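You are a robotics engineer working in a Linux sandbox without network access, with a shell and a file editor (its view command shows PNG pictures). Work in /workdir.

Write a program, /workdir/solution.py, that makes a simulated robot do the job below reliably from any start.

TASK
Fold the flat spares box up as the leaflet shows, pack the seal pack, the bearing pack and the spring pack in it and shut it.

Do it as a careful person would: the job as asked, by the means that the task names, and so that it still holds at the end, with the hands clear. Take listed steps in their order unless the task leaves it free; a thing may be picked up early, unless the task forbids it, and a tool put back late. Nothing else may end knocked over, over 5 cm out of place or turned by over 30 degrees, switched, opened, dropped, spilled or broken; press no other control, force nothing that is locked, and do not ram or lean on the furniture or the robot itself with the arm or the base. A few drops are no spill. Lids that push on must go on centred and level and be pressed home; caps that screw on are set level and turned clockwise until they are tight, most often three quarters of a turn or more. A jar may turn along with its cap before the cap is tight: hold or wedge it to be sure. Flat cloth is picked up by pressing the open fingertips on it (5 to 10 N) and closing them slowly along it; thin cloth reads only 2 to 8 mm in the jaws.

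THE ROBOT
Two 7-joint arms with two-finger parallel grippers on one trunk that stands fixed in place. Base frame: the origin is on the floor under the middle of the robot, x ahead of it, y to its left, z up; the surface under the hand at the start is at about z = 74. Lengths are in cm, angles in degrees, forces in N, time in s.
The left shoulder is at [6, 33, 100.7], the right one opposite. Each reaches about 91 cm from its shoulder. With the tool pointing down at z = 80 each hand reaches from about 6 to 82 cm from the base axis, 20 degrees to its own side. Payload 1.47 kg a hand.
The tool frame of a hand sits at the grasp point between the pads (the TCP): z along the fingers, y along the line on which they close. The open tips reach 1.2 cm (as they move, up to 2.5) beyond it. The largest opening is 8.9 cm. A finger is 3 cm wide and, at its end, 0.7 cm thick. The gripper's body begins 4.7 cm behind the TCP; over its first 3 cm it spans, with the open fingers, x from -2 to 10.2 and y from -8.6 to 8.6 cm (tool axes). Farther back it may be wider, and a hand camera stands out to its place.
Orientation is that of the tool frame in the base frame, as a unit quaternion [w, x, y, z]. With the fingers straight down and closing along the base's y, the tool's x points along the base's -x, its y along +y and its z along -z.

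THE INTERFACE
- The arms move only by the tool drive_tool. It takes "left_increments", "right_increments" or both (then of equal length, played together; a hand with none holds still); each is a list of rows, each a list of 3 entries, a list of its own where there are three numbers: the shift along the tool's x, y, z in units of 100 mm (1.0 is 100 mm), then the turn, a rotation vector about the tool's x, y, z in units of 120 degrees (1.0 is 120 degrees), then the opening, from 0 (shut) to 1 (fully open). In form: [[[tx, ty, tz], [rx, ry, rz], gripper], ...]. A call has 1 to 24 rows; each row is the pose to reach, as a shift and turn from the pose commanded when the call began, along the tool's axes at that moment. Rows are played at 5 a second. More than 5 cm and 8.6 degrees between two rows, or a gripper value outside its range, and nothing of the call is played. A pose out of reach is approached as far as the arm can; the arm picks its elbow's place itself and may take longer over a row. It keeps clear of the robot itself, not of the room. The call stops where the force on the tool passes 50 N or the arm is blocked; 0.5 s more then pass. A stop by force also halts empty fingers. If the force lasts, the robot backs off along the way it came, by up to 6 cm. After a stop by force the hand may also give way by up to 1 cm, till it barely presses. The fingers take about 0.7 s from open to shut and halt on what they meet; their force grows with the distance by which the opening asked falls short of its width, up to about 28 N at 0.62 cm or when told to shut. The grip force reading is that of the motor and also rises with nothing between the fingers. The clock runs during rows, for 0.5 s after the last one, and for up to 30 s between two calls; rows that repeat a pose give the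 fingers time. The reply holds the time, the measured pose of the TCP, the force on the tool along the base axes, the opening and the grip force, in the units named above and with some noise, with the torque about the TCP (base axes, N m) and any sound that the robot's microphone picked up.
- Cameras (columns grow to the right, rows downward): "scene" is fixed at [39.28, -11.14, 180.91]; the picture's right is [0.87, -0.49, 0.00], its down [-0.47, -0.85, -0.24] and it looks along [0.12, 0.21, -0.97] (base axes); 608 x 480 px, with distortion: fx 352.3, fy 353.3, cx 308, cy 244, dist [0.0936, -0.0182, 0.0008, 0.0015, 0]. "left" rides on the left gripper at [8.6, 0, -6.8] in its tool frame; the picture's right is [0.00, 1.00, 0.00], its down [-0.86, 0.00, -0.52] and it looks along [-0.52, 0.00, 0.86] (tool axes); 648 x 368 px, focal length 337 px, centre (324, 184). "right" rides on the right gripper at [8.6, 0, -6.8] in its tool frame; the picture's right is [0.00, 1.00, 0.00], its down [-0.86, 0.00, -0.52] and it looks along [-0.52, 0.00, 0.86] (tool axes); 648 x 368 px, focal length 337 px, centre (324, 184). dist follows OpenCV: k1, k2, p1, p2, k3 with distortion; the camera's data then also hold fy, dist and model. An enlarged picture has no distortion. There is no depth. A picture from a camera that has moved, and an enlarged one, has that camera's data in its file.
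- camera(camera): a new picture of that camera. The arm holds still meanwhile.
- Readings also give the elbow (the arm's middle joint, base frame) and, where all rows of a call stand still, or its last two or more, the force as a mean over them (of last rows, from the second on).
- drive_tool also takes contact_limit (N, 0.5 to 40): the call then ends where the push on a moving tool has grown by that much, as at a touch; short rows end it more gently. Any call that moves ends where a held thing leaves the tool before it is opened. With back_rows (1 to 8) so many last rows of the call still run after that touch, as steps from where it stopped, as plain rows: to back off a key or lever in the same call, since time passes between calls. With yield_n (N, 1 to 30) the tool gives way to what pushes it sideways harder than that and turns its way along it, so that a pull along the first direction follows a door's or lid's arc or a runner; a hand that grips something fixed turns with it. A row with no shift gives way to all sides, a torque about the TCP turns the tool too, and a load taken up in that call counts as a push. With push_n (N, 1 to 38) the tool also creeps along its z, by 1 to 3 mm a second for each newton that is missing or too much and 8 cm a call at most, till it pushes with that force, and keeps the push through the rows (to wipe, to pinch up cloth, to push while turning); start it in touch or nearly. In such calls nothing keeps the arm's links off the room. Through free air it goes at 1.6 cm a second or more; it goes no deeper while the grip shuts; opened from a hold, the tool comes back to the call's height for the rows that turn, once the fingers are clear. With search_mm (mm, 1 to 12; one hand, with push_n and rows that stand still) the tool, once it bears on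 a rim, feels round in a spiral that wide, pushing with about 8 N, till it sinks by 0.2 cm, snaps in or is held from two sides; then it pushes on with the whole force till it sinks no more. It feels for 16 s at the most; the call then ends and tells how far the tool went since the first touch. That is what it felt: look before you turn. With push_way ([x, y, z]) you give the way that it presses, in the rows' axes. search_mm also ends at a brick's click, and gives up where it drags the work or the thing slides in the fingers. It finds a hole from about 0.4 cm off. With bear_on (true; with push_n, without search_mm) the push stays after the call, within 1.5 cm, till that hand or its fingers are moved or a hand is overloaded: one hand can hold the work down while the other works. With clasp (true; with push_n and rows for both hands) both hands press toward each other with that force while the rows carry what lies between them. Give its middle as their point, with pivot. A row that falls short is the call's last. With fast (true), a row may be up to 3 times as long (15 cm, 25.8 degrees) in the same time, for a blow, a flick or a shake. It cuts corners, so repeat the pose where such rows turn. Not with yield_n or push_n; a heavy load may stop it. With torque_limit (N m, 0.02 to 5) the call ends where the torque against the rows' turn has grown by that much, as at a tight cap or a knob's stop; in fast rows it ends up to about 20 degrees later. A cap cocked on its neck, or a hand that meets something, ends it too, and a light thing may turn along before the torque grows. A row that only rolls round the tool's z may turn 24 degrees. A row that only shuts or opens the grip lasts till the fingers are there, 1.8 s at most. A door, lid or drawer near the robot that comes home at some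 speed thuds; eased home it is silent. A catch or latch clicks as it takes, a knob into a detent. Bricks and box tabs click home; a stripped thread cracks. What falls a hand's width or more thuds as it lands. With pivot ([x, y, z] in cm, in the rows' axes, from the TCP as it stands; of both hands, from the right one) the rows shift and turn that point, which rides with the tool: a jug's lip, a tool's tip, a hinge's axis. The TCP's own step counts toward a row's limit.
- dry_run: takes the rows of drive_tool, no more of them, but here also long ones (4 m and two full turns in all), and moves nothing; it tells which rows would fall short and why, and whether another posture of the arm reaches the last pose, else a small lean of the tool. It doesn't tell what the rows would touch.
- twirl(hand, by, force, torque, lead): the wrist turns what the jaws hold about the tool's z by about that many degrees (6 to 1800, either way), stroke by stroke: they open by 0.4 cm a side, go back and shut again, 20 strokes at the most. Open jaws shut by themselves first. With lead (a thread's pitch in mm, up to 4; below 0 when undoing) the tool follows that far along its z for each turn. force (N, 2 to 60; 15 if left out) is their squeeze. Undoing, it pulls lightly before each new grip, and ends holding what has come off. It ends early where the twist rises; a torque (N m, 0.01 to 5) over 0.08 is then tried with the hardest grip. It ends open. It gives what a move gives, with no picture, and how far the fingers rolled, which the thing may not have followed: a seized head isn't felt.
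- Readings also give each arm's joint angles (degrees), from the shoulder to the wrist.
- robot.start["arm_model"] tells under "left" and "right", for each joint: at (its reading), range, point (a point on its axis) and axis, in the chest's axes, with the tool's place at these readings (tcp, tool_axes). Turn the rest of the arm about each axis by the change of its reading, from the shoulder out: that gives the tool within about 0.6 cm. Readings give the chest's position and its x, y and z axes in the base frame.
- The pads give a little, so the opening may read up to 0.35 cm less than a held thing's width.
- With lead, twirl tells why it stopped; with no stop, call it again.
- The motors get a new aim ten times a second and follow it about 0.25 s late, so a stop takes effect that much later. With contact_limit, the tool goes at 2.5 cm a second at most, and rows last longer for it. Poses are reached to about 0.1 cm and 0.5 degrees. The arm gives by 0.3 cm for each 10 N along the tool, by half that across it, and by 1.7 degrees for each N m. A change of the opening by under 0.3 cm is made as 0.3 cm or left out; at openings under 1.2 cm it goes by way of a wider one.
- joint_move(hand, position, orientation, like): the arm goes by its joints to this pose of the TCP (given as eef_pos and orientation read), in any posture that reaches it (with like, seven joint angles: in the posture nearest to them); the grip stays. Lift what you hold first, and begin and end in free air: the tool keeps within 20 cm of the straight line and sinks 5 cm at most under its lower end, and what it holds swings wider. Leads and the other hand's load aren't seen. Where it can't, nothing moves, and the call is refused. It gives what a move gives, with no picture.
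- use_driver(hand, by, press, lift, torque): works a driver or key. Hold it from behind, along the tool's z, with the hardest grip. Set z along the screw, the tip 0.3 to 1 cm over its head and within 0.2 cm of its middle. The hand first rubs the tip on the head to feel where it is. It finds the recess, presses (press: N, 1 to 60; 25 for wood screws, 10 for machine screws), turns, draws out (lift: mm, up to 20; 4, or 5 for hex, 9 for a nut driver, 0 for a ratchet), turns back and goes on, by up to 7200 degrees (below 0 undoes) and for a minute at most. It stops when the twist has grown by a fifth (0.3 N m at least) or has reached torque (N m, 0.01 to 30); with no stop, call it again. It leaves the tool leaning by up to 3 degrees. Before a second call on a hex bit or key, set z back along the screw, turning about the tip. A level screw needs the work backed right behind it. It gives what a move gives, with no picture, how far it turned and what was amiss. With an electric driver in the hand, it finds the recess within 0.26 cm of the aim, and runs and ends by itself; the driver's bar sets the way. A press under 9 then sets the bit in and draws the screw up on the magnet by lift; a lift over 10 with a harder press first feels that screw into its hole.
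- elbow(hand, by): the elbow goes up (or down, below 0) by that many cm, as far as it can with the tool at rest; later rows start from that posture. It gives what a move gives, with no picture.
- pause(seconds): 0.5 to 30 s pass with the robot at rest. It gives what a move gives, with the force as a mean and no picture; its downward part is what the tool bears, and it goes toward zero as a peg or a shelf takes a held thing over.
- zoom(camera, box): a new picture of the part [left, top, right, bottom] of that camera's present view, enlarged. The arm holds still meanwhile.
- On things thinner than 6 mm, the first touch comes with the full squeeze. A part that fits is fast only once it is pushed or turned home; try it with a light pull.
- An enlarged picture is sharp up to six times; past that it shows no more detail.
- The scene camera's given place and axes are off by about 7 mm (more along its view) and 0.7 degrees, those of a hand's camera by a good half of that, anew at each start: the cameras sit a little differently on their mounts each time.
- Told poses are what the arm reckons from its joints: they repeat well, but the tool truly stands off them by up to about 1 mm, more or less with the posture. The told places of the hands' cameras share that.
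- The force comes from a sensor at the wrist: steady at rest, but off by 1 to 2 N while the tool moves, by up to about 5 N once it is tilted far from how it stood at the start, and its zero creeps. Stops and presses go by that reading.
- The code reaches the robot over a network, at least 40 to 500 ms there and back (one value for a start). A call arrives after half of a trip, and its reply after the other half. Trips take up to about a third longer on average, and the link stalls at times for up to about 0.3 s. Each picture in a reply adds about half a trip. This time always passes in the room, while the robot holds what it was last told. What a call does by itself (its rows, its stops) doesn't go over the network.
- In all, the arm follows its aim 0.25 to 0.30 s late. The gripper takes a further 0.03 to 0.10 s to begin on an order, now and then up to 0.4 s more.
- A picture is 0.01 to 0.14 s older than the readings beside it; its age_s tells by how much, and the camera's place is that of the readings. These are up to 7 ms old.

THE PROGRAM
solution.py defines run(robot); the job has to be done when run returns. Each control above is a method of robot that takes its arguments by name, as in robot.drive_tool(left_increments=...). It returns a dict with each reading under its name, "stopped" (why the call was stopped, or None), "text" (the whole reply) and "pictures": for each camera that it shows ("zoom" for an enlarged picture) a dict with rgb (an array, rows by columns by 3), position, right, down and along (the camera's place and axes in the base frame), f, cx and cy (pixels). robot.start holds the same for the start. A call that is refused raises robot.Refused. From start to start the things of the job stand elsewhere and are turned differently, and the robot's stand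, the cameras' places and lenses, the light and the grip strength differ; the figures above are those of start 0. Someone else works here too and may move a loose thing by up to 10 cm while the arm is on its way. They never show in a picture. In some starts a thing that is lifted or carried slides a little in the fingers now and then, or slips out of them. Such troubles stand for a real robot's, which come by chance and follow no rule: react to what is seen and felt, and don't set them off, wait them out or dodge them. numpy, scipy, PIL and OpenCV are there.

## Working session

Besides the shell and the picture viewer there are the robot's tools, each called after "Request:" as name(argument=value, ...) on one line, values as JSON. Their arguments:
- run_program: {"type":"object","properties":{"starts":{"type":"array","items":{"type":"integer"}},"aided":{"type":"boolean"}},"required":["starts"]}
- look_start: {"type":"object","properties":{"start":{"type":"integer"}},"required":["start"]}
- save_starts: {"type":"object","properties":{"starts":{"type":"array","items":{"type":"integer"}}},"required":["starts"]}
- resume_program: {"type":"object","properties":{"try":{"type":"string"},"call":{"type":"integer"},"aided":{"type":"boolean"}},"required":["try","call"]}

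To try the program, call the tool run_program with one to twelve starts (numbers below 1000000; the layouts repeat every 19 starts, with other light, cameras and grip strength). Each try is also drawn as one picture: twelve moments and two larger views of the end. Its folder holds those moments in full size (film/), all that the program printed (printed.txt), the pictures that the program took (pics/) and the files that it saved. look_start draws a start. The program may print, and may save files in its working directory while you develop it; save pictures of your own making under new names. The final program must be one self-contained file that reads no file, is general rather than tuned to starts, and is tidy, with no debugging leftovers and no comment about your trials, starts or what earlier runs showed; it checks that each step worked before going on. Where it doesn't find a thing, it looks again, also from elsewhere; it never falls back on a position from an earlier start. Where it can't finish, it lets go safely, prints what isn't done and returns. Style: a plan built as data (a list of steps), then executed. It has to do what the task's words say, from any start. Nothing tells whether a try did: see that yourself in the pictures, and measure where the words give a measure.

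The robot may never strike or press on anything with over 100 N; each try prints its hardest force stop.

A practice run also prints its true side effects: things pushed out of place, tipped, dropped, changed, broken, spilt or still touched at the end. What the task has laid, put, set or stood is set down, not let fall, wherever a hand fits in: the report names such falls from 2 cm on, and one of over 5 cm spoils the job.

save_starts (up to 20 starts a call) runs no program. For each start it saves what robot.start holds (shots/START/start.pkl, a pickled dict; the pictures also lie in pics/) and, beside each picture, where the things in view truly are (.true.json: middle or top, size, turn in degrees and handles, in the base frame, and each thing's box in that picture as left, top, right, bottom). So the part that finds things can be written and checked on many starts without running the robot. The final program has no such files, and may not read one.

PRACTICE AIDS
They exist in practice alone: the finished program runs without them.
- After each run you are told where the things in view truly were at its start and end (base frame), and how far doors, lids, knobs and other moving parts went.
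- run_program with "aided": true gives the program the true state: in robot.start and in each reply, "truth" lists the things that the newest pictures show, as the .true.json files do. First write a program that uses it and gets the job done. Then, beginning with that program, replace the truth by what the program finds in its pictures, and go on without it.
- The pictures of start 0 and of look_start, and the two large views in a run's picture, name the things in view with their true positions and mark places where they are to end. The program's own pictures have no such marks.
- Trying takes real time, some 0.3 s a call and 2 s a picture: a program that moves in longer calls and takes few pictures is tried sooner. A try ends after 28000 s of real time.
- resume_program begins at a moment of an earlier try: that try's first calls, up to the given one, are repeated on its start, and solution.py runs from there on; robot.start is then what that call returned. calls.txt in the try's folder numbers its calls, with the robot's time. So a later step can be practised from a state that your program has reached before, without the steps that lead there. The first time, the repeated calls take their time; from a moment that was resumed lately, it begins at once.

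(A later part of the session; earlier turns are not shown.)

View /tmp/m.png

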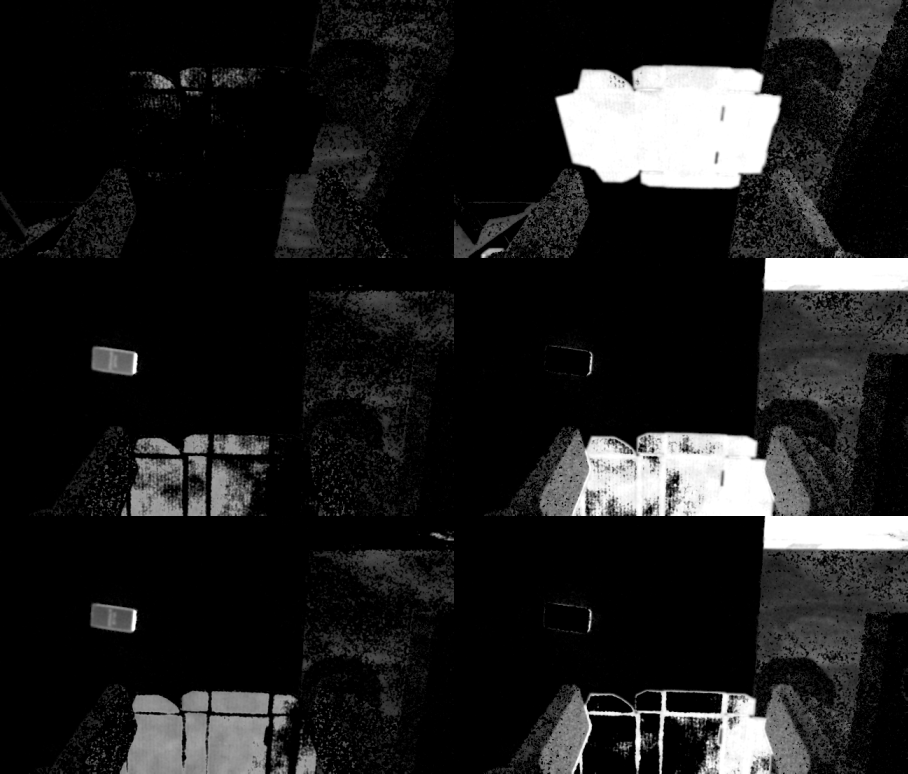

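```bash
cd /workdir/src; ls -la; cat a_base.py b_model.py
```

```text
total 160
drwxr-xr-x 2 agent agent  4096 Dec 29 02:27 .
drwxr-xr-x 9 agent agent  4096 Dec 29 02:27 ..
-rw-r--r-- 1 agent agent 11900 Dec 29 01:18 a_base.py
-rw-r--r-- 1 agent agent  4707 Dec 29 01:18 b_model.py
-rw-r--r-- 1 agent agent 14053 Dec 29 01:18 c_eyes.py
-rw-r--r-- 1 agent agent 23773 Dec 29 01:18 d_job.py
-rw-r--r-- 1 agent agent 22231 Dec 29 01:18 e_fold.py
-rw-r--r-- 1 agent agent  2803 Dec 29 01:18 f_plan.py
-rwxr-xr-x 1 agent agent   130 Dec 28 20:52 lg
-rwxr-xr-x 1 agent agent   783 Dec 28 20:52 mk
-rw-r--r-- 1 agent agent  1592 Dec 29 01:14 off.py
-rwxr-xr-x 1 agent agent    78 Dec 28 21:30 py
-rw-r--r-- 1 agent agent  1441 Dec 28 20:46 res.py
-rwxr-xr-x 1 agent agent  1558 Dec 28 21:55 sm
-rw-r--r-- 1 agent agent   288 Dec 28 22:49 sub.py
-rw-r--r-- 1 agent agent   587 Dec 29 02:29 t1.py
-rw-r--r-- 1 agent agent  2341 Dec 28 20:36 t_survey.py
-rw-r--r-- 1 agent agent   712 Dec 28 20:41 vz.py
-rw-r--r-- 1 agent agent   981 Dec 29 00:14 x_a.py
-rw-r--r-- 1 agent agent  3128 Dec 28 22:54 x_b.py
-rw-r--r-- 1 agent agent    31 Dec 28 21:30 x_ren.py
-rw-r--r-- 1 agent agent  1766 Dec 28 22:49 x_trace.py
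-rw-r--r-- 1 agent agent  6135 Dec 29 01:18 z_dev.py
"""Fold the flat spares box up, pack the three packs in it and shut it.

Lengths are in cm, angles in degrees, forces in N. The box frame has its origin under the middle of the
base panel, X along the front wall, Y toward the lid and z up. The box is worked with its lid toward the
robot, so the left hand is on its +X side.
"""
import itertools
import math
import re
from collections import namedtuple

import cv2
import numpy as np
from scipy import ndimage
from scipy.spatial.transform import Rotation

HANDS = ('left', 'right')
SIDE = {'left': 1, 'right': -1}
OTHER = {'left': 'right', 'right': 'left'}
MAX_GAP = 8.9
EX, EY, EZ = np.eye(3)


class Trouble(Exception):
    """A move or a look did not go as planned."""


# ---------------------------------------------------------------- geometry

def sind(a):
    return math.sin(math.radians(a))


def cosd(a):
    return math.cos(math.radians(a))


def wrap(a):
    return (a + 180) % 360 - 180


def unit(v):
    v = np.asarray(v, float)
    return v / np.linalg.norm(v)


def heading(a):
    return np.array([cosd(a), sind(a), 0.0])


def bearing_of(v):
    return math.degrees(math.atan2(v[1], v[0]))


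def turn(axis, a):
    return Rotation.from_rotvec(unit(axis) * math.radians(a)).as_matrix()


def lean(a, toward):
    """The direction that is a degrees off straight down, toward a level direction."""
    return unit([toward[0], toward[1], 0]) * sind(a) - EZ * cosd(a)


def aim(z, x):
    """The tool orientation with its fingers along z and its camera toward x."""
    z = unit(z)
    x = unit(np.asarray(x, float) - z * np.dot(x, z))
    return np.column_stack([x, np.cross(z, x), z])


def tip_reach(gap):
    """How far the fingertips stand beyond the TCP at this opening."""
    return float(np.interp(gap, [0, 1, 2, 3, 4, 5, 6, 7, 8, 8.9],
                           [2.46, 2.53, 2.56, 2.53, 2.46, 2.34, 2.16, 1.93, 1.62, 1.28]))


class Pose:
    """A place and orientation of a TCP, with the opening of the fingers."""

    def __init__(self, p, R, gap):
        self.p, self.R, self.gap = np.array(p, float), np.array(R, float), float(gap)

    def moved(self, shift):
        return Pose(self.p + shift, self.R, self.gap)

    def opened(self, gap):
        return Pose(self.p, self.R, gap)

    def backed(self, length):
        return self.moved(-self.R[:, 2] * length)

    def distance(self, other):
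        angle = Rotation.from_matrix(self.R.T @ other.R).magnitude()
        return np.linalg.norm(other.p - self.p), math.degrees(angle)

    def toward(self, other, t, swing=0.0):
        """The pose part of the way to another, turning about the vertical by `swing` and else the shortest way."""
        spin = Rotation.from_matrix(self.R.T @ turn(EZ, -swing) @ other.R).as_rotvec()
        R = turn(EZ, swing * t) @ self.R @ Rotation.from_rotvec(spin * t).as_matrix()
        return Pose(self.p + (other.p - self.p) * t, R, self.gap + (other.gap - self.gap) * t)


class Frame:
    """An upright frame whose origin lies on the table."""

    def __init__(self, x, y, z, yaw):
        self.origin, self.yaw = np.array([x, y, z], float), wrap(yaw)
        self.R = turn(EZ, yaw)

    def point(self, p):
        return self.origin + np.asarray(p, float) @ self.R.T

    def local(self, p):
        return (np.asarray(p, float) - self.origin) @ self.R

    def tip(self, p, x, z=-EZ, gap=0.0, at=(0, 0, 0)):
        """The pose that puts the fingertip (or the spot `at` off it, in tool axes) on the point p."""
        R = self.R @ aim(z, x)
        return Pose(self.point(p) - R @ (EZ * tip_reach(gap) + at), R, gap)


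# ---------------------------------------------------------------- the arms

class Arm:
    """The kinematics of one arm, to choose its posture and to tell what it can reach."""

    def __init__(self, model, chest):
        self.zero = np.array(model['at'], float)
        self.limits = np.array(model['range'], float)
        self.points = np.array(model['point'], float) + chest
        self.axes = np.array([unit(a) for a in model['axis']])
        self.tcp = np.array(model['tcp'], float) + chest
        u, _, vt = np.linalg.svd(np.array(model['tool_axes'], float).T)
        self.tool = u @ vt

    def forward(self, q):
        turns = Rotation.from_rotvec(self.axes * np.radians(q - self.zero)[:, None]).as_matrix()
        R, t, points, axes = np.eye(3), np.zeros(3), [], []
        for T, point, axis in zip(turns, self.points, self.axes):
            points.append(R @ point + t)
            axes.append(R @ axis)
            t, R = t + R @ (point - T @ point), R @ T
        return R @ self.tcp + t, R @ self.tool, np.array(points), np.array(axes)

    def inverse(self, pose, q):
        q = np.array(q, float)
        for _ in range(60):
            p, R, points, axes = self.forward(q)
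            error = np.r_[(pose.p - p) / 30, Rotation.from_matrix(pose.R @ R.T).as_rotvec()]
            J = np.vstack([np.cross(axes, p - points).T / 30, axes.T])
            inverse = J.T @ np.linalg.inv(J @ J.T + 1e-4 * np.eye(6))
            relax = -np.radians(q) * [0, 0, 1, 0, 0.3, 0, 0]
            step = inverse @ error + 0.3 * (relax - inverse @ (J @ relax))
            size = np.abs(step).max()
            q = np.clip(q + np.degrees(step) * min(1, 0.3 / (size + 1e-9)),
                        self.limits[:, 0] + 2, self.limits[:, 1] - 2)
            if size < 1e-3:
                break
        return q, np.linalg.norm(error[:3]) * 30 + np.degrees(np.linalg.norm(error[3:])) * 0.3

    def posture(self, pose):
        """Joint angles for a pose, elbow up and wrist little twisted."""
        out = pose.p - pose.R[:, 2] * 25 - self.points[0]
        swing = bearing_of(out) * self.axes[0][2]
        tries = [self.inverse(pose, [swing, 10, 0, 90, 0, 70, roll]) for roll in (-120, 0, 120)]
        return min(tries, key=lambda t: t[1] * 100 + np.abs(t[0]) @ [0, 0, 1, 0, 1, 0, 0.3])[0]

    def twist(self, pose):
        """How far the wrist is rolled in a pose with the fingers down; it cannot pass half a turn."""
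        return wrap(bearing_of(pose.R[:, 0]) - bearing_of(pose.p - self.points[1]))

    def swing(self, a, b):
        """The turn about the vertical between two poses where the wrist has to go the long way round, else 0."""
        roll = self.twist(b) - self.twist(a)
        swing = roll + wrap(bearing_of(b.p - self.points[1]) - bearing_of(a.p - self.points[1]))
        return swing if abs(swing) > 150 and max(a.R[2, 2], b.R[2, 2]) < -0.8 else 0.0

    def spare_reach(self, pose):
        """How much farther from its shoulder the wrist could go in this pose."""
        z = pose.R[:, 2]
        out = pose.p - z * 24.7 - self.points[1]
        return 63.0 - math.hypot(out @ z, np.linalg.norm(out - z * (out @ z)) - 7.6)


class Rig:
    """Both arms, driven by absolute poses."""

    def __init__(self, robot):
        self.robot = robot
        self.last = robot.start
        self.heard = ''
        chest = np.array(robot.start['chest position'])
        self.arm = {h: Arm(robot.start['arm_model'][h], chest) for h in HANDS}
        self.cmd = {h: self.measured(h) for h in HANDS}
        self.zero = {h: np.zeros(3) for h in HANDS}

    def call(self, name, **args):
        try:
            reply = getattr(self.robot, name)(**args)
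        except self.robot.Refused as why:
            raise Trouble(f'{name} was refused: {why}')
        if 'left_eef_pos' in reply:
            self.last = reply
        self.heard += ' '.join(line for line in reply['text'].splitlines() if 'heard' in line)
        return reply

    def measured(self, hand):
        w, x, y, z = self.last[hand + '_orientation']
        return Pose(self.last[hand + '_eef_pos'], Rotation.from_quat([x, y, z, w]).as_matrix(),
                    self.last[hand + '_finger_gap'])

    def gap(self, hand):
        return self.last[hand + '_finger_gap']

    def tip(self, hand, at=(0, 0, 0)):
        pose = self.measured(hand)
        return pose.p + pose.R @ (EZ * tip_reach(self.cmd[hand].gap) + at)

    def force(self, hand):
        """The force on the tool since it was last tared."""
        return np.array(self.last.get(hand + '_mean force', self.last[hand + '_ft_force'])) - self.zero[hand]

    def tare(self, hand):
        self.zero[hand] = self.zero[hand] + self.force(hand)

    def sync(self, hand):
        self.cmd[hand] = self.measured(hand).opened(self.cmd[hand].gap)

    def wait(self, seconds):
        self.call('pause', seconds=seconds)

    def rows(self, hand, poses):
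        base = self.cmd[hand]
        return [[(base.R.T @ (q.p - base.p) / 10).tolist(),
                 (Rotation.from_matrix(base.R.T @ q.R).as_rotvec(degrees=True) / 120).tolist(),
                 float(np.clip(q.gap / MAX_GAP, 0, 1))] for q in poses]

    def go(self, ways, step=4.0, settle=0, carrying=False, slack=0.4, **options):
        """Take each hand through its list of poses, together; then stand still for `settle` rows."""
        at, path = {h: self.cmd[h] for h in ways}, []
        for i in range(max(map(len, ways.values()))):
            to = {h: way[min(i, len(way) - 1)] for h, way in ways.items()}
            swings = {h: self.arm[h].swing(at[h], to[h]) for h in ways}
            spans = [(*at[h].distance(to[h]), 1.15 * abs(swings[h])) for h in ways]
            n = max(1, *(math.ceil(max(d / step, a / 8, b / 8) - 1e-6) for d, a, b in spans))
            path += [{h: at[h].toward(to[h], (k + 1) / n, swings[h]) for h in ways} for k in range(n)]
            at = to
        path += [at] * settle
        while path:
            part = path[:24 if len(path) <= 24 else min(24, len(path) - settle - 1)]
            rows = {h + '_increments': self.rows(h, [row[h] for row in part]) for h in ways}
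            reply = self.call('drive_tool', **rows, **options)
            stopped, played = reply['stopped'], len(part)
            if stopped or 'out of reach' in reply['text']:
                row = re.search(r'row (\d+)', stopped or '')
                played = int(row.group(1)) if row else played
                for h in ways:
                    self.cmd[h] = self.measured(h).opened(part[played - 1][h].gap)
                if stopped and (carrying or 'left the tool' not in stopped):
                    raise Trouble(stopped)
                if not stopped and max(self.cmd[h].distance(part[-1][h])[0] for h in ways) > slack:
                    raise Trouble('a pose is out of reach')
            else:
                self.cmd.update(part[-1])
            path = path[played:]

    def move(self, hand, *poses, **options):
        self.go({hand: list(poses)}, **options)

    def press(self, hand, poses, force, way=None, **options):
        """Go through poses while pushing along `way` (the fingers, if none is given) with this force."""
        R = self.cmd[hand].R
        if way is None:
            way = R[:, 2]
        else:
            options['push_way'] = (R.T @ way).tolist()
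        self.go({hand: poses}, push_n=float(np.clip(force - self.zero[hand] @ way, 1, 38)), **options)
        self.sync(hand)

    def hop(self, hand, pose):
        """Go to a pose in free air by the joints, into the usual posture."""
        x, y, z, w = Rotation.from_matrix(pose.R).as_quat()
        reply = self.call('joint_move', hand=hand, position=pose.p.tolist(), orientation=[w, x, y, z],
                          like=self.arm[hand].posture(pose).tolist())
        self.sync(hand)
        if reply['stopped']:
            raise Trouble(reply['stopped'])
        if abs(self.cmd[hand].gap - pose.gap) > 0.2:
            self.move(hand, pose)

    def unwind(self, hand):
        """Bring an arm whose elbow has wandered back into the usual posture; the hand has to be in free air."""
        pose = self.cmd[hand]
        if np.abs(self.arm[hand].posture(pose) - self.last[hand + '_joint angles']).max() > 45:
            self.hop(hand, pose)


# ---------------------------------------------------------------- the box

CARD = 0.28
Panel = namedtuple('Panel', 'parent hinge outward outline')


def box_panels():
    """Each panel of the flat box: what it hangs on, a point of its crease, the way it lies from there, its outline."""
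    def both(half):
        return half + [(-x, y) for x, y in half[::-1]]

    panels = {
        'base': Panel(None, (0, 0), (0, 1), both([(10.15, -6.43), (10.15, 6.4)])),
        'front wall': Panel('base', (0, -6.43), (0, -1), both([(10.25, -11.22), (10.25, -6.43)])),
        'wall top': Panel('front wall', (0, -11.22), (0, -1), both([(9.9, -11.86), (9.9, -11.22)])),
        'inner wall': Panel('wall top', (0, -11.86), (0, -1),
                            both([(3.4, -16.38), (3.5, -16.7), (6.5, -16.7), (6.6, -16.38), (9.68, -16.38),
                                  (9.86, -11.86)])),
        'back wall': Panel('base', (0, 6.4), (0, 1), both([(10.2, 6.4), (10.2, 11.2)])),
        'lid': Panel('back wall', (0, 11.2), (0, 1), both([(9.78, 11.2), (9.78, 23.01)])),
        'flap': Panel('lid', (0, 23.01), (0, 1), both([(9.15, 23.01), (8.1, 26.9)])),
    }
    wing = [(9.7, 11.75), (10.5, 12.0), (11.38, 12.68), (12.64, 14.17), (13.6, 16.2), (13.6, 20.8), (9.7, 22.3)]
    side = [(10.15, -6.06), (14.9, -6.06), (14.9, 6.06), (10.15, 6.06)]
    for hand, s in SIDE.items():
        panels[f'{hand} side'] = Panel('base', (s * 10.15, 0), (s, 0), [(s * x, y) for x, y in side])
        panels[f'{hand} wing'] = Panel('lid', (s * 9.7, 17), (s, 0), [(s * x, y) for x, y in wing])
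        for end, t, tip in (('front', -1, 12.0), ('back', 1, 11.67)):
            ear = [(10.45, 6.06), (14.71, 6.06), (14.71, tip - 1.95), (13.68, tip), (10.45, tip)]
            panels[f'{hand} {end} ear'] = Panel(f'{hand} side', (s * 12, t * 6.06), (0, t),
                                                [(s * x, t * y) for x, y in ear])
    return panels


class Solid:
    """A thing made of hinged slabs, with sample points along their rims."""

    def __init__(self, panels, thickness):
        self.panels, self.thickness = panels, thickness
        self.hinges = [name for name, panel in panels.items() if panel.parent]
        self.corners, self.rims = {}, {}
        for name, panel in panels.items():
            outline = np.array(panel.outline, float)
            low, high = (np.c_[outline, np.full(len(outline), z)] for z in (0, thickness))
            self.corners[name] = np.vstack([low, high])
            edges = [edge for face in (low, high) for edge in zip(face, np.roll(face, -1, 0))] + list(zip(low, high))
            rim = []
            for a, b in edges:
                n = int(np.linalg.norm(b - a) / 0.6)
                rim += [np.r_[a + (b - a) * (k + 0.5) / n, unit(b - a)] for k in range(n)]
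            self.rims[name] = np.array(rim)
        self.owner = np.concatenate([[name] * len(rim) for name, rim in self.rims.items()])
        self.swings = {hinge: np.array([hinge in self.chain(name) for name in self.owner]) for hinge in self.hinges}

    def chain(self, name):
        return [name] + self.chain(self.panels[name].parent) if name else []

    def placed(self, frame, angles):
        """For each panel its turn and shift into the base frame, and a point and the axis of its crease."""
        out = {None: (frame.R, frame.origin)}
        for name, panel in self.panels.items():
            R, t = out[panel.parent][:2]
            point, axis = np.array([*panel.hinge, CARD / 2]), np.array([panel.outward[1], -panel.outward[0], 0.0])
            T = cv2.Rodrigues(axis * math.radians(angles.get(name, 0.0)))[0]
            out[name] = (R @ T, t + R @ (point - T @ point), t + R @ point, R @ axis)
        del out[None]
        return out

    def slabs(self, placed):
        return [self.corners[name] @ R.T + t for name, (R, t, _, _) in placed.items()]

    def rim(self, placed):
        points = np.vstack([self.rims[name][:, :3] @ R.T + t for name, (R, t, _, _) in placed.items()])
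        tangents = np.vstack([self.rims[name][:, 3:] @ R.T for name, (R, _, _, _) in placed.items()])
        return points, tangents


BOX = Solid(box_panels(), CARD)
Pack = namedtuple('Pack', 'width length period colour slot')
PACK_HEIGHT = 1.8
PACKS = {'seal pack': Pack(4.6, 7.0, 180, 'green', (5.7, 0.3)),
         'bearing pack': Pack(4.8, 4.8, 90, 'blue', (0.3, 0.3)),
         'spring pack': Pack(4.0, 7.5, 180, 'yellow', (-6.0, 0.3))}


def pack_solid(pack):
    x, y = pack.width / 2, pack.length / 2
    return Solid({'pack': Panel(None, (0, 0), (0, 1), [(-x, -y), (x, -y), (x, y), (-x, y)])}, PACK_HEIGHT)


PACK_SOLIDS = {name: pack_solid(pack) for name, pack in PACKS.items()}
```

```bash
cd /workdir/src; cat c_eyes.py
```

```text
# ---------------------------------------------------------------- seeing

TINTS = {'card': (30, 12, 0.34), 'yellow': (52, 17, 0.5), 'green': (153, 30, 0.25), 'blue': (220, 25, 0.4)}
MAP_CORNER, MAP_CELL, MAP_SHAPE = np.array([15.0, -75.0]), 0.5, (180, 300)
Fit = namedtuple('Fit', 'frame angles share count')


def hand_blocks(pose):
    """The corners of blocks that enclose a gripper, its camera and its wrist."""
    half = pose.gap / 2
    spans = [((-2.3, 4.1), (-5.3, 5.3), (7.0, 30)), ((-5.6, 0), (-2.1, 2.1), (10.4, 15.3)),
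             ((3, 12), (-2.2, 2.2), (9.0, 14))]
    for s in (1, -1):
        spans += [((-1.7, 1.7), (s * (half - 0.2), s * (half + 1.5)), (-0.2, 5.5)),
                  ((-1.7, 1.7), (s * half, s * min(half + 5.3, 8.9)), (4.3, 9))]
    blocks = [np.array([(x, y, tip_reach(pose.gap) - up) for x in xs for y in ys for up in ups])
              for xs, ys, ups in spans]
    return [block @ pose.R.T + pose.p for block in blocks]


class View:
    """One picture of a hand camera."""

    def __init__(self, picture, hand, hands, eyes):
        self.hand, self.eyes = hand, eyes
        self.position = np.array(picture['position'], float)
        self.axes = np.array([picture['right'], picture['down'], picture['along']], float)
        self.f, self.centre = picture['f'], np.array([picture['cx'], picture['cy']]) - 0.5
        rgb = np.asarray(picture['rgb'], np.float32) / 255
        self.shape = rgb.shape[:2]
        own = hand_blocks(hands[hand])
        self.clear = 1.0 - self.draw(own[3:] + hand_blocks(hands[OTHER[hand]])).astype(np.float32)
        if hand not in eyes.white:
            high, low = rgb.max(2), rgb.min(2)
            grey = rgb[(high > 0.25) & (high < 0.96) & (high - low < 0.25 * high)]
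            eyes.white[hand] = np.median(grey / grey.mean(1, keepdims=True), 0) if len(grey) else np.float32(1)
        self.hsv = cv2.cvtColor(cv2.GaussianBlur(rgb / eyes.white[hand], (0, 0), 0.7), cv2.COLOR_RGB2HSV)
        self.light = np.log(self.hsv[..., 2] + 0.05)
        self.tints = {}

    def tint(self, colour):
        """How much each pixel has this colour, from 0 to 1."""
        if colour not in self.tints:
            middle, width, full = TINTS[colour]
            hue, saturation, value = self.hsv.transpose(2, 0, 1)
            near = np.clip((width - np.abs(wrap(hue - middle))) / 4, 0, 1)
            self.tints[colour] = near * np.clip(saturation * value / (value + 0.04) / full, 0, 1)
        return self.tints[colour]

    def camera(self):
        """The camera's place and axes, with the error of its mount taken out."""
        mount = self.eyes.mount[self.hand]
        axes = cv2.Rodrigues(mount[3:])[0] @ self.axes
        return self.position - mount[:3] @ axes, axes

    def to_camera(self, points):
        position, axes = self.camera()
        return (points - position) @ axes.T

    def project(self, points):
        p = self.to_camera(points)
        return self.centre + self.f * p[..., :2] / np.maximum(p[..., 2:], 0.5)

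    def draw(self, blocks, scale=1.0):
        """The silhouette of convex blocks."""
        mask = np.zeros([round(n * scale) for n in self.shape], np.uint8)
        for block in blocks:
            if self.to_camera(block)[:, 2].max() > 1:
                pixels = np.clip((self.project(block) + 0.5) * scale - 0.5, -20000, 20000)
                cv2.fillConvexPoly(mask, cv2.convexHull(np.int32(pixels * 8)), 1, shift=3)
        return mask

    def at(self, image, pixels):
        pixels = np.float32(pixels)
        return cv2.remap(image, pixels[..., 0], pixels[..., 1], cv2.INTER_LINEAR)

    def from_above(self, image, level):
        """An image laid onto the map of a level plane, and where the plane is seen."""
        cells = np.stack(np.indices(MAP_SHAPE), -1) * MAP_CELL + MAP_CORNER
        pixels = self.project(np.dstack([cells, np.full(MAP_SHAPE, level)]))
        return self.at(image, pixels), self.at(self.clear, pixels) > 0.99

    def edges(self, solid, placed, colour, reach):
        """Where the outline of a colour lies near the silhouette of a solid.

        Gives the rim samples on the silhouette, their outward normals in the picture and how many pixels
        outward the edge was found (nan where there is none).
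        """
        points, tangents = solid.rim(placed)
        pixels = self.project(points)
        along = self.project(points + 0.05 * tangents) - pixels
        normals = along[:, ::-1] * [1, -1] / (np.linalg.norm(along, axis=1, keepdims=True) + 1e-9)
        mask = self.draw(solid.slabs(placed), 2)
        inside = self.at(mask, 2 * (pixels[:, None] + normals[:, None] * np.c_[[-4, -1, 1, 4]]) + 0.5) > 0
        flip = inside[:, 2] & ~inside[:, :2].any(1)
        keep = np.flatnonzero(flip | (inside[:, 1] & ~inside[:, 2:].any(1)))
        normals[flip] *= -1
        if not len(keep):
            return keep, normals[keep], np.zeros(0)
        offsets = np.arange(-reach - 2.0, reach + 2.1, 0.5)
        lines = pixels[keep, None] + normals[keep, None] * offsets[:, None]
        clear, tint = self.at(self.clear, lines), self.at(self.tint(colour), lines)
        fall = np.clip(tint[:, :-1] - tint[:, 1:], 0, None) * (np.minimum(clear[:, :-1], clear[:, 1:]) > 0.99)
        middles = offsets[1:] - 0.25
        strength = ndimage.uniform_filter1d(fall, 7, axis=1) * 7
        where = ndimage.uniform_filter1d(fall * middles, 7, axis=1) * 7 / (strength + 1e-6)
        best = np.argmax(strength * (1 - 0.5 * np.abs(middles) / (reach + 2)), 1)
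        rows = np.arange(len(keep))
        found = np.where(strength[rows, best] > 0.4, where[rows, best], np.nan)
        shown = clear[:, np.abs(offsets) <= 3].min(1) > 0.99
        return keep[shown], normals[keep[shown]], found[shown]


class Eyes:
    """Finds things by fitting their silhouettes to pictures of the hand cameras."""

    def __init__(self, rig, table):
        self.rig, self.table = rig, table
        self.mount = {h: np.zeros(6) for h in HANDS}
        self.white = {}

    def view(self, hand):
        picture = self.rig.call('camera', camera=hand)['pictures'][hand]
        return View(picture, hand, {h: self.rig.measured(h) for h in HANDS}, self)

    def search(self, views, solid, colour, guess, angles, yaws, allowed=None):
        """The frame, at one of these yaws, in which a solid best covers the pixels of its colour."""
        level = guess.origin[2] + solid.thickness / 2
        maps = []
        for view in views:
            tint, seen = view.from_above(view.tint(colour), level)
            maps.append(np.float32((2 * tint - 1) * seen))
        half = int(np.abs(np.vstack(list(solid.corners.values()))[:, :2]).max() * 1.3 / MAP_CELL) + 8
        maps = [np.pad(m, half) for m in maps]
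        best = -np.inf, guess
        for yaw in yaws:
            slabs = solid.slabs(solid.placed(Frame(*guess.origin, yaw), angles))
            score = np.zeros(MAP_SHAPE, np.float32)
            for view, colours in zip(views, maps):
                eye = view.camera()[0]
                shape = np.zeros((2 * half + 1,) * 2, np.uint8)
                for slab in slabs:
                    cast = eye + (slab - eye) * (eye[2] - level) / np.maximum(eye[2] - slab[:, 2:], 3)
                    cells = (cast - guess.origin)[:, 1::-1] / MAP_CELL + half
                    cv2.fillConvexPoly(shape, cv2.convexHull(np.int32(cells * 8)), 1, shift=3)
                template = 2 * np.float32(shape) - cv2.dilate(shape, np.ones((7, 7), np.uint8))
                score += cv2.matchTemplate(colours, template, cv2.TM_CCORR)
            if allowed is not None:
                score[~allowed] = -np.inf
            cell = np.unravel_index(np.argmax(score), MAP_SHAPE)
            if score[cell] > best[0]:
                best = score[cell], Frame(*(MAP_CORNER + np.array(cell) * MAP_CELL), guess.origin[2], yaw)
        return best[1]

    @staticmethod
    def overlap(views, solid, colour, frame, angles):
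        slabs = solid.slabs(solid.placed(frame, angles))
        total = 0.0
        for view in views:
            mask = view.draw(slabs, 0.5)
            total += float((((2 * view.tint(colour) - 1) * view.clear)[::2, ::2] * mask).sum())
        return total

    def fit(self, views, solid, colour, frame, angles, loose, calibrate=False):
        """Refine a frame and the angles of the creases in `loose`, which tells how far each may be off."""
        angles, hinges = dict(angles), list(loose)
        n = 3 + len(hinges)
        spread = np.r_[5, 5, 0.3, np.radians([loose[name] for name in hinges])]
        moved = np.zeros(n)
        if calibrate:
            spread = np.r_[spread, np.tile([0.4] * 3 + [0.008] * 3, 2)]
            moved = np.r_[moved, self.mount['left'], self.mount['right']]
        for reach in (24, 16, 10, 7, 5, 4, 4):
            placed = solid.placed(frame, angles)
            points = solid.rim(placed)[0]
            H, b, misses = np.diag(spread ** -2.0), -moved / spread ** 2, []
            for view in views:
                keep, normals, found = view.edges(solid, placed, colour, reach)
                P, p = points[keep], view.to_camera(points[keep])
                slope = view.f / p[:, 2:] * np.c_[normals, -(normals * p[:, :2]).sum(1) / p[:, 2]]
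                pull = slope @ view.camera()[1]
                J = np.zeros((len(keep), len(spread)))
                J[:, :2], J[:, 2] = pull[:, :2], np.cross(P - frame.origin, pull)[:, 2]
                for k, name in enumerate(hinges):
                    _, _, pivot, axis = placed[name]
                    J[:, 3 + k] = np.cross(P - pivot, pull) @ axis * solid.swings[name][keep]
                if calibrate:
                    k = n + 6 * HANDS.index(view.hand)
                    J[:, k:k + 6] = np.c_[slope, np.cross(p, slope)]
                miss = np.nan_to_num(found, nan=99)
                weight = np.clip(1 - (miss / (0.8 * reach)) ** 2, 0, 1) ** 2 / (0.5 * reach) ** 2
                H, b = H + J.T @ (J * weight[:, None]), b + J.T @ (weight * miss)
                misses += list(np.abs(miss) * np.maximum(p[:, 2], 25) / view.f)
            step = np.linalg.solve(H, b)
            moved = moved + step
            frame = Frame(*(frame.origin + [step[0], step[1], 0]), frame.yaw + math.degrees(step[2]))
            for k, name in enumerate(hinges):
                angles[name] = angles.get(name, 0.0) + math.degrees(step[3 + k])
            if calibrate:
                self.mount = {'left': moved[n:n + 6], 'right': moved[n + 6:]}
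        hits = np.array(misses) < (0.2 if solid is BOX and self.mount['left'].any() else 0.5)
        return Fit(frame, angles, hits.mean() if len(hits) else 0.0, int(hits.sum()))

    @staticmethod
    def cut_edge(views, frame, angles, name):
        """The angle at which the outer edge of a side, ear or wing lies on the dashes of cut card, or None."""
        outline = np.array(BOX.panels[name].outline)
        ends = outline[np.abs(outline[:, 0]) > np.abs(outline[:, 0]).max() - 0.01]
        count = int(np.linalg.norm(ends[1] - ends[0]) / 0.07)
        edge = np.c_[np.linspace(*ends, count), np.full(count, CARD / 2)]
        scan = np.arange(-40.0 if 'ear' in name else 40.0, 126)
        lines = np.array([edge @ R.T + t for R, t, _, _ in
                          (BOX.placed(frame, {**angles, name: a})[name] for a in scan)])
        for view in sorted(views, key=lambda v: np.linalg.norm((v.position - lines[0, 0])[:2])):
            pixels = view.project(lines)
            light = view.at(view.light, pixels)
            dashes = np.abs(light - ndimage.gaussian_filter1d(light, 5, axis=1)).mean(1)
            dashes *= view.at(view.clear, pixels).min(1) > 0.99
            if view.to_camera(lines[0, 0])[2] > 15 and dashes.max() > max(0.055, 3 * np.median(dashes)):
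                return float(scan[np.argmax(dashes)])
        return None

    def table_sides(self, views, things):
        """The near, right and left edges of the table: the first long lines from its middle outward."""
        sides = []
        for axis, first, way, span in ((0, 62, -1, (-42, 42)), (1, -25, -1, (48, 85)), (1, 25, 1, (48, 85))):
            across, along = first + way * np.arange(0, 45, 0.2), np.arange(*span, 0.5)
            grid = np.stack(np.meshgrid(across, along, indexing='ij'), -1)[..., ::1 - 2 * axis]
            points = np.dstack([grid, np.full(grid.shape[:2], self.table)])
            lines, counts = np.zeros(len(across)), np.zeros(len(across))
            for view in views:
                pixels = view.project(points)
                free = view.clear * (1 - cv2.dilate(view.draw(things), np.ones((13, 13), np.uint8)))
                seen = ndimage.minimum_filter1d(view.at(free, pixels), 9, axis=0) > 0.99
                light = ndimage.uniform_filter1d(view.at(view.light, pixels), 5, axis=1)
                contrast = ndimage.maximum_filter1d(light, 5, axis=0) - ndimage.minimum_filter1d(light, 5, axis=0)
                lines += (ndimage.maximum_filter1d(contrast > 0.07, 3, axis=0) & seen).sum(1)
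                counts += seen.sum(1)
            unseen = np.maximum.accumulate(counts[::-1])[::-1] < 15
            edge = (lines > 0.6 * np.maximum(counts, 25)) | unseen
            sides.append(across[np.argmax(edge)] + 0.5 * way if edge.any() else across[-1])
        return sides

    def bare_table(self, views, sides):
        """The cells of the map that show nothing but the grey table top."""
        x, y = np.indices(MAP_SHAPE) * MAP_CELL + MAP_CORNER[:, None, None]
        within = (x > sides[0]) & (y > sides[1]) & (y < sides[2])
        bare = np.zeros(MAP_SHAPE, bool)
        for view in views:
            light, seen = view.from_above(view.light, self.table)
            grey = seen & within & (view.from_above(view.hsv[..., 1].copy(), self.table)[0] < 0.14)
            if grey.any():
                usual = np.median(light[grey])
                bare |= grey & (light < usual + 0.22) & (light > usual - 0.5)
        return ndimage.binary_closing(bare, iterations=1)
```

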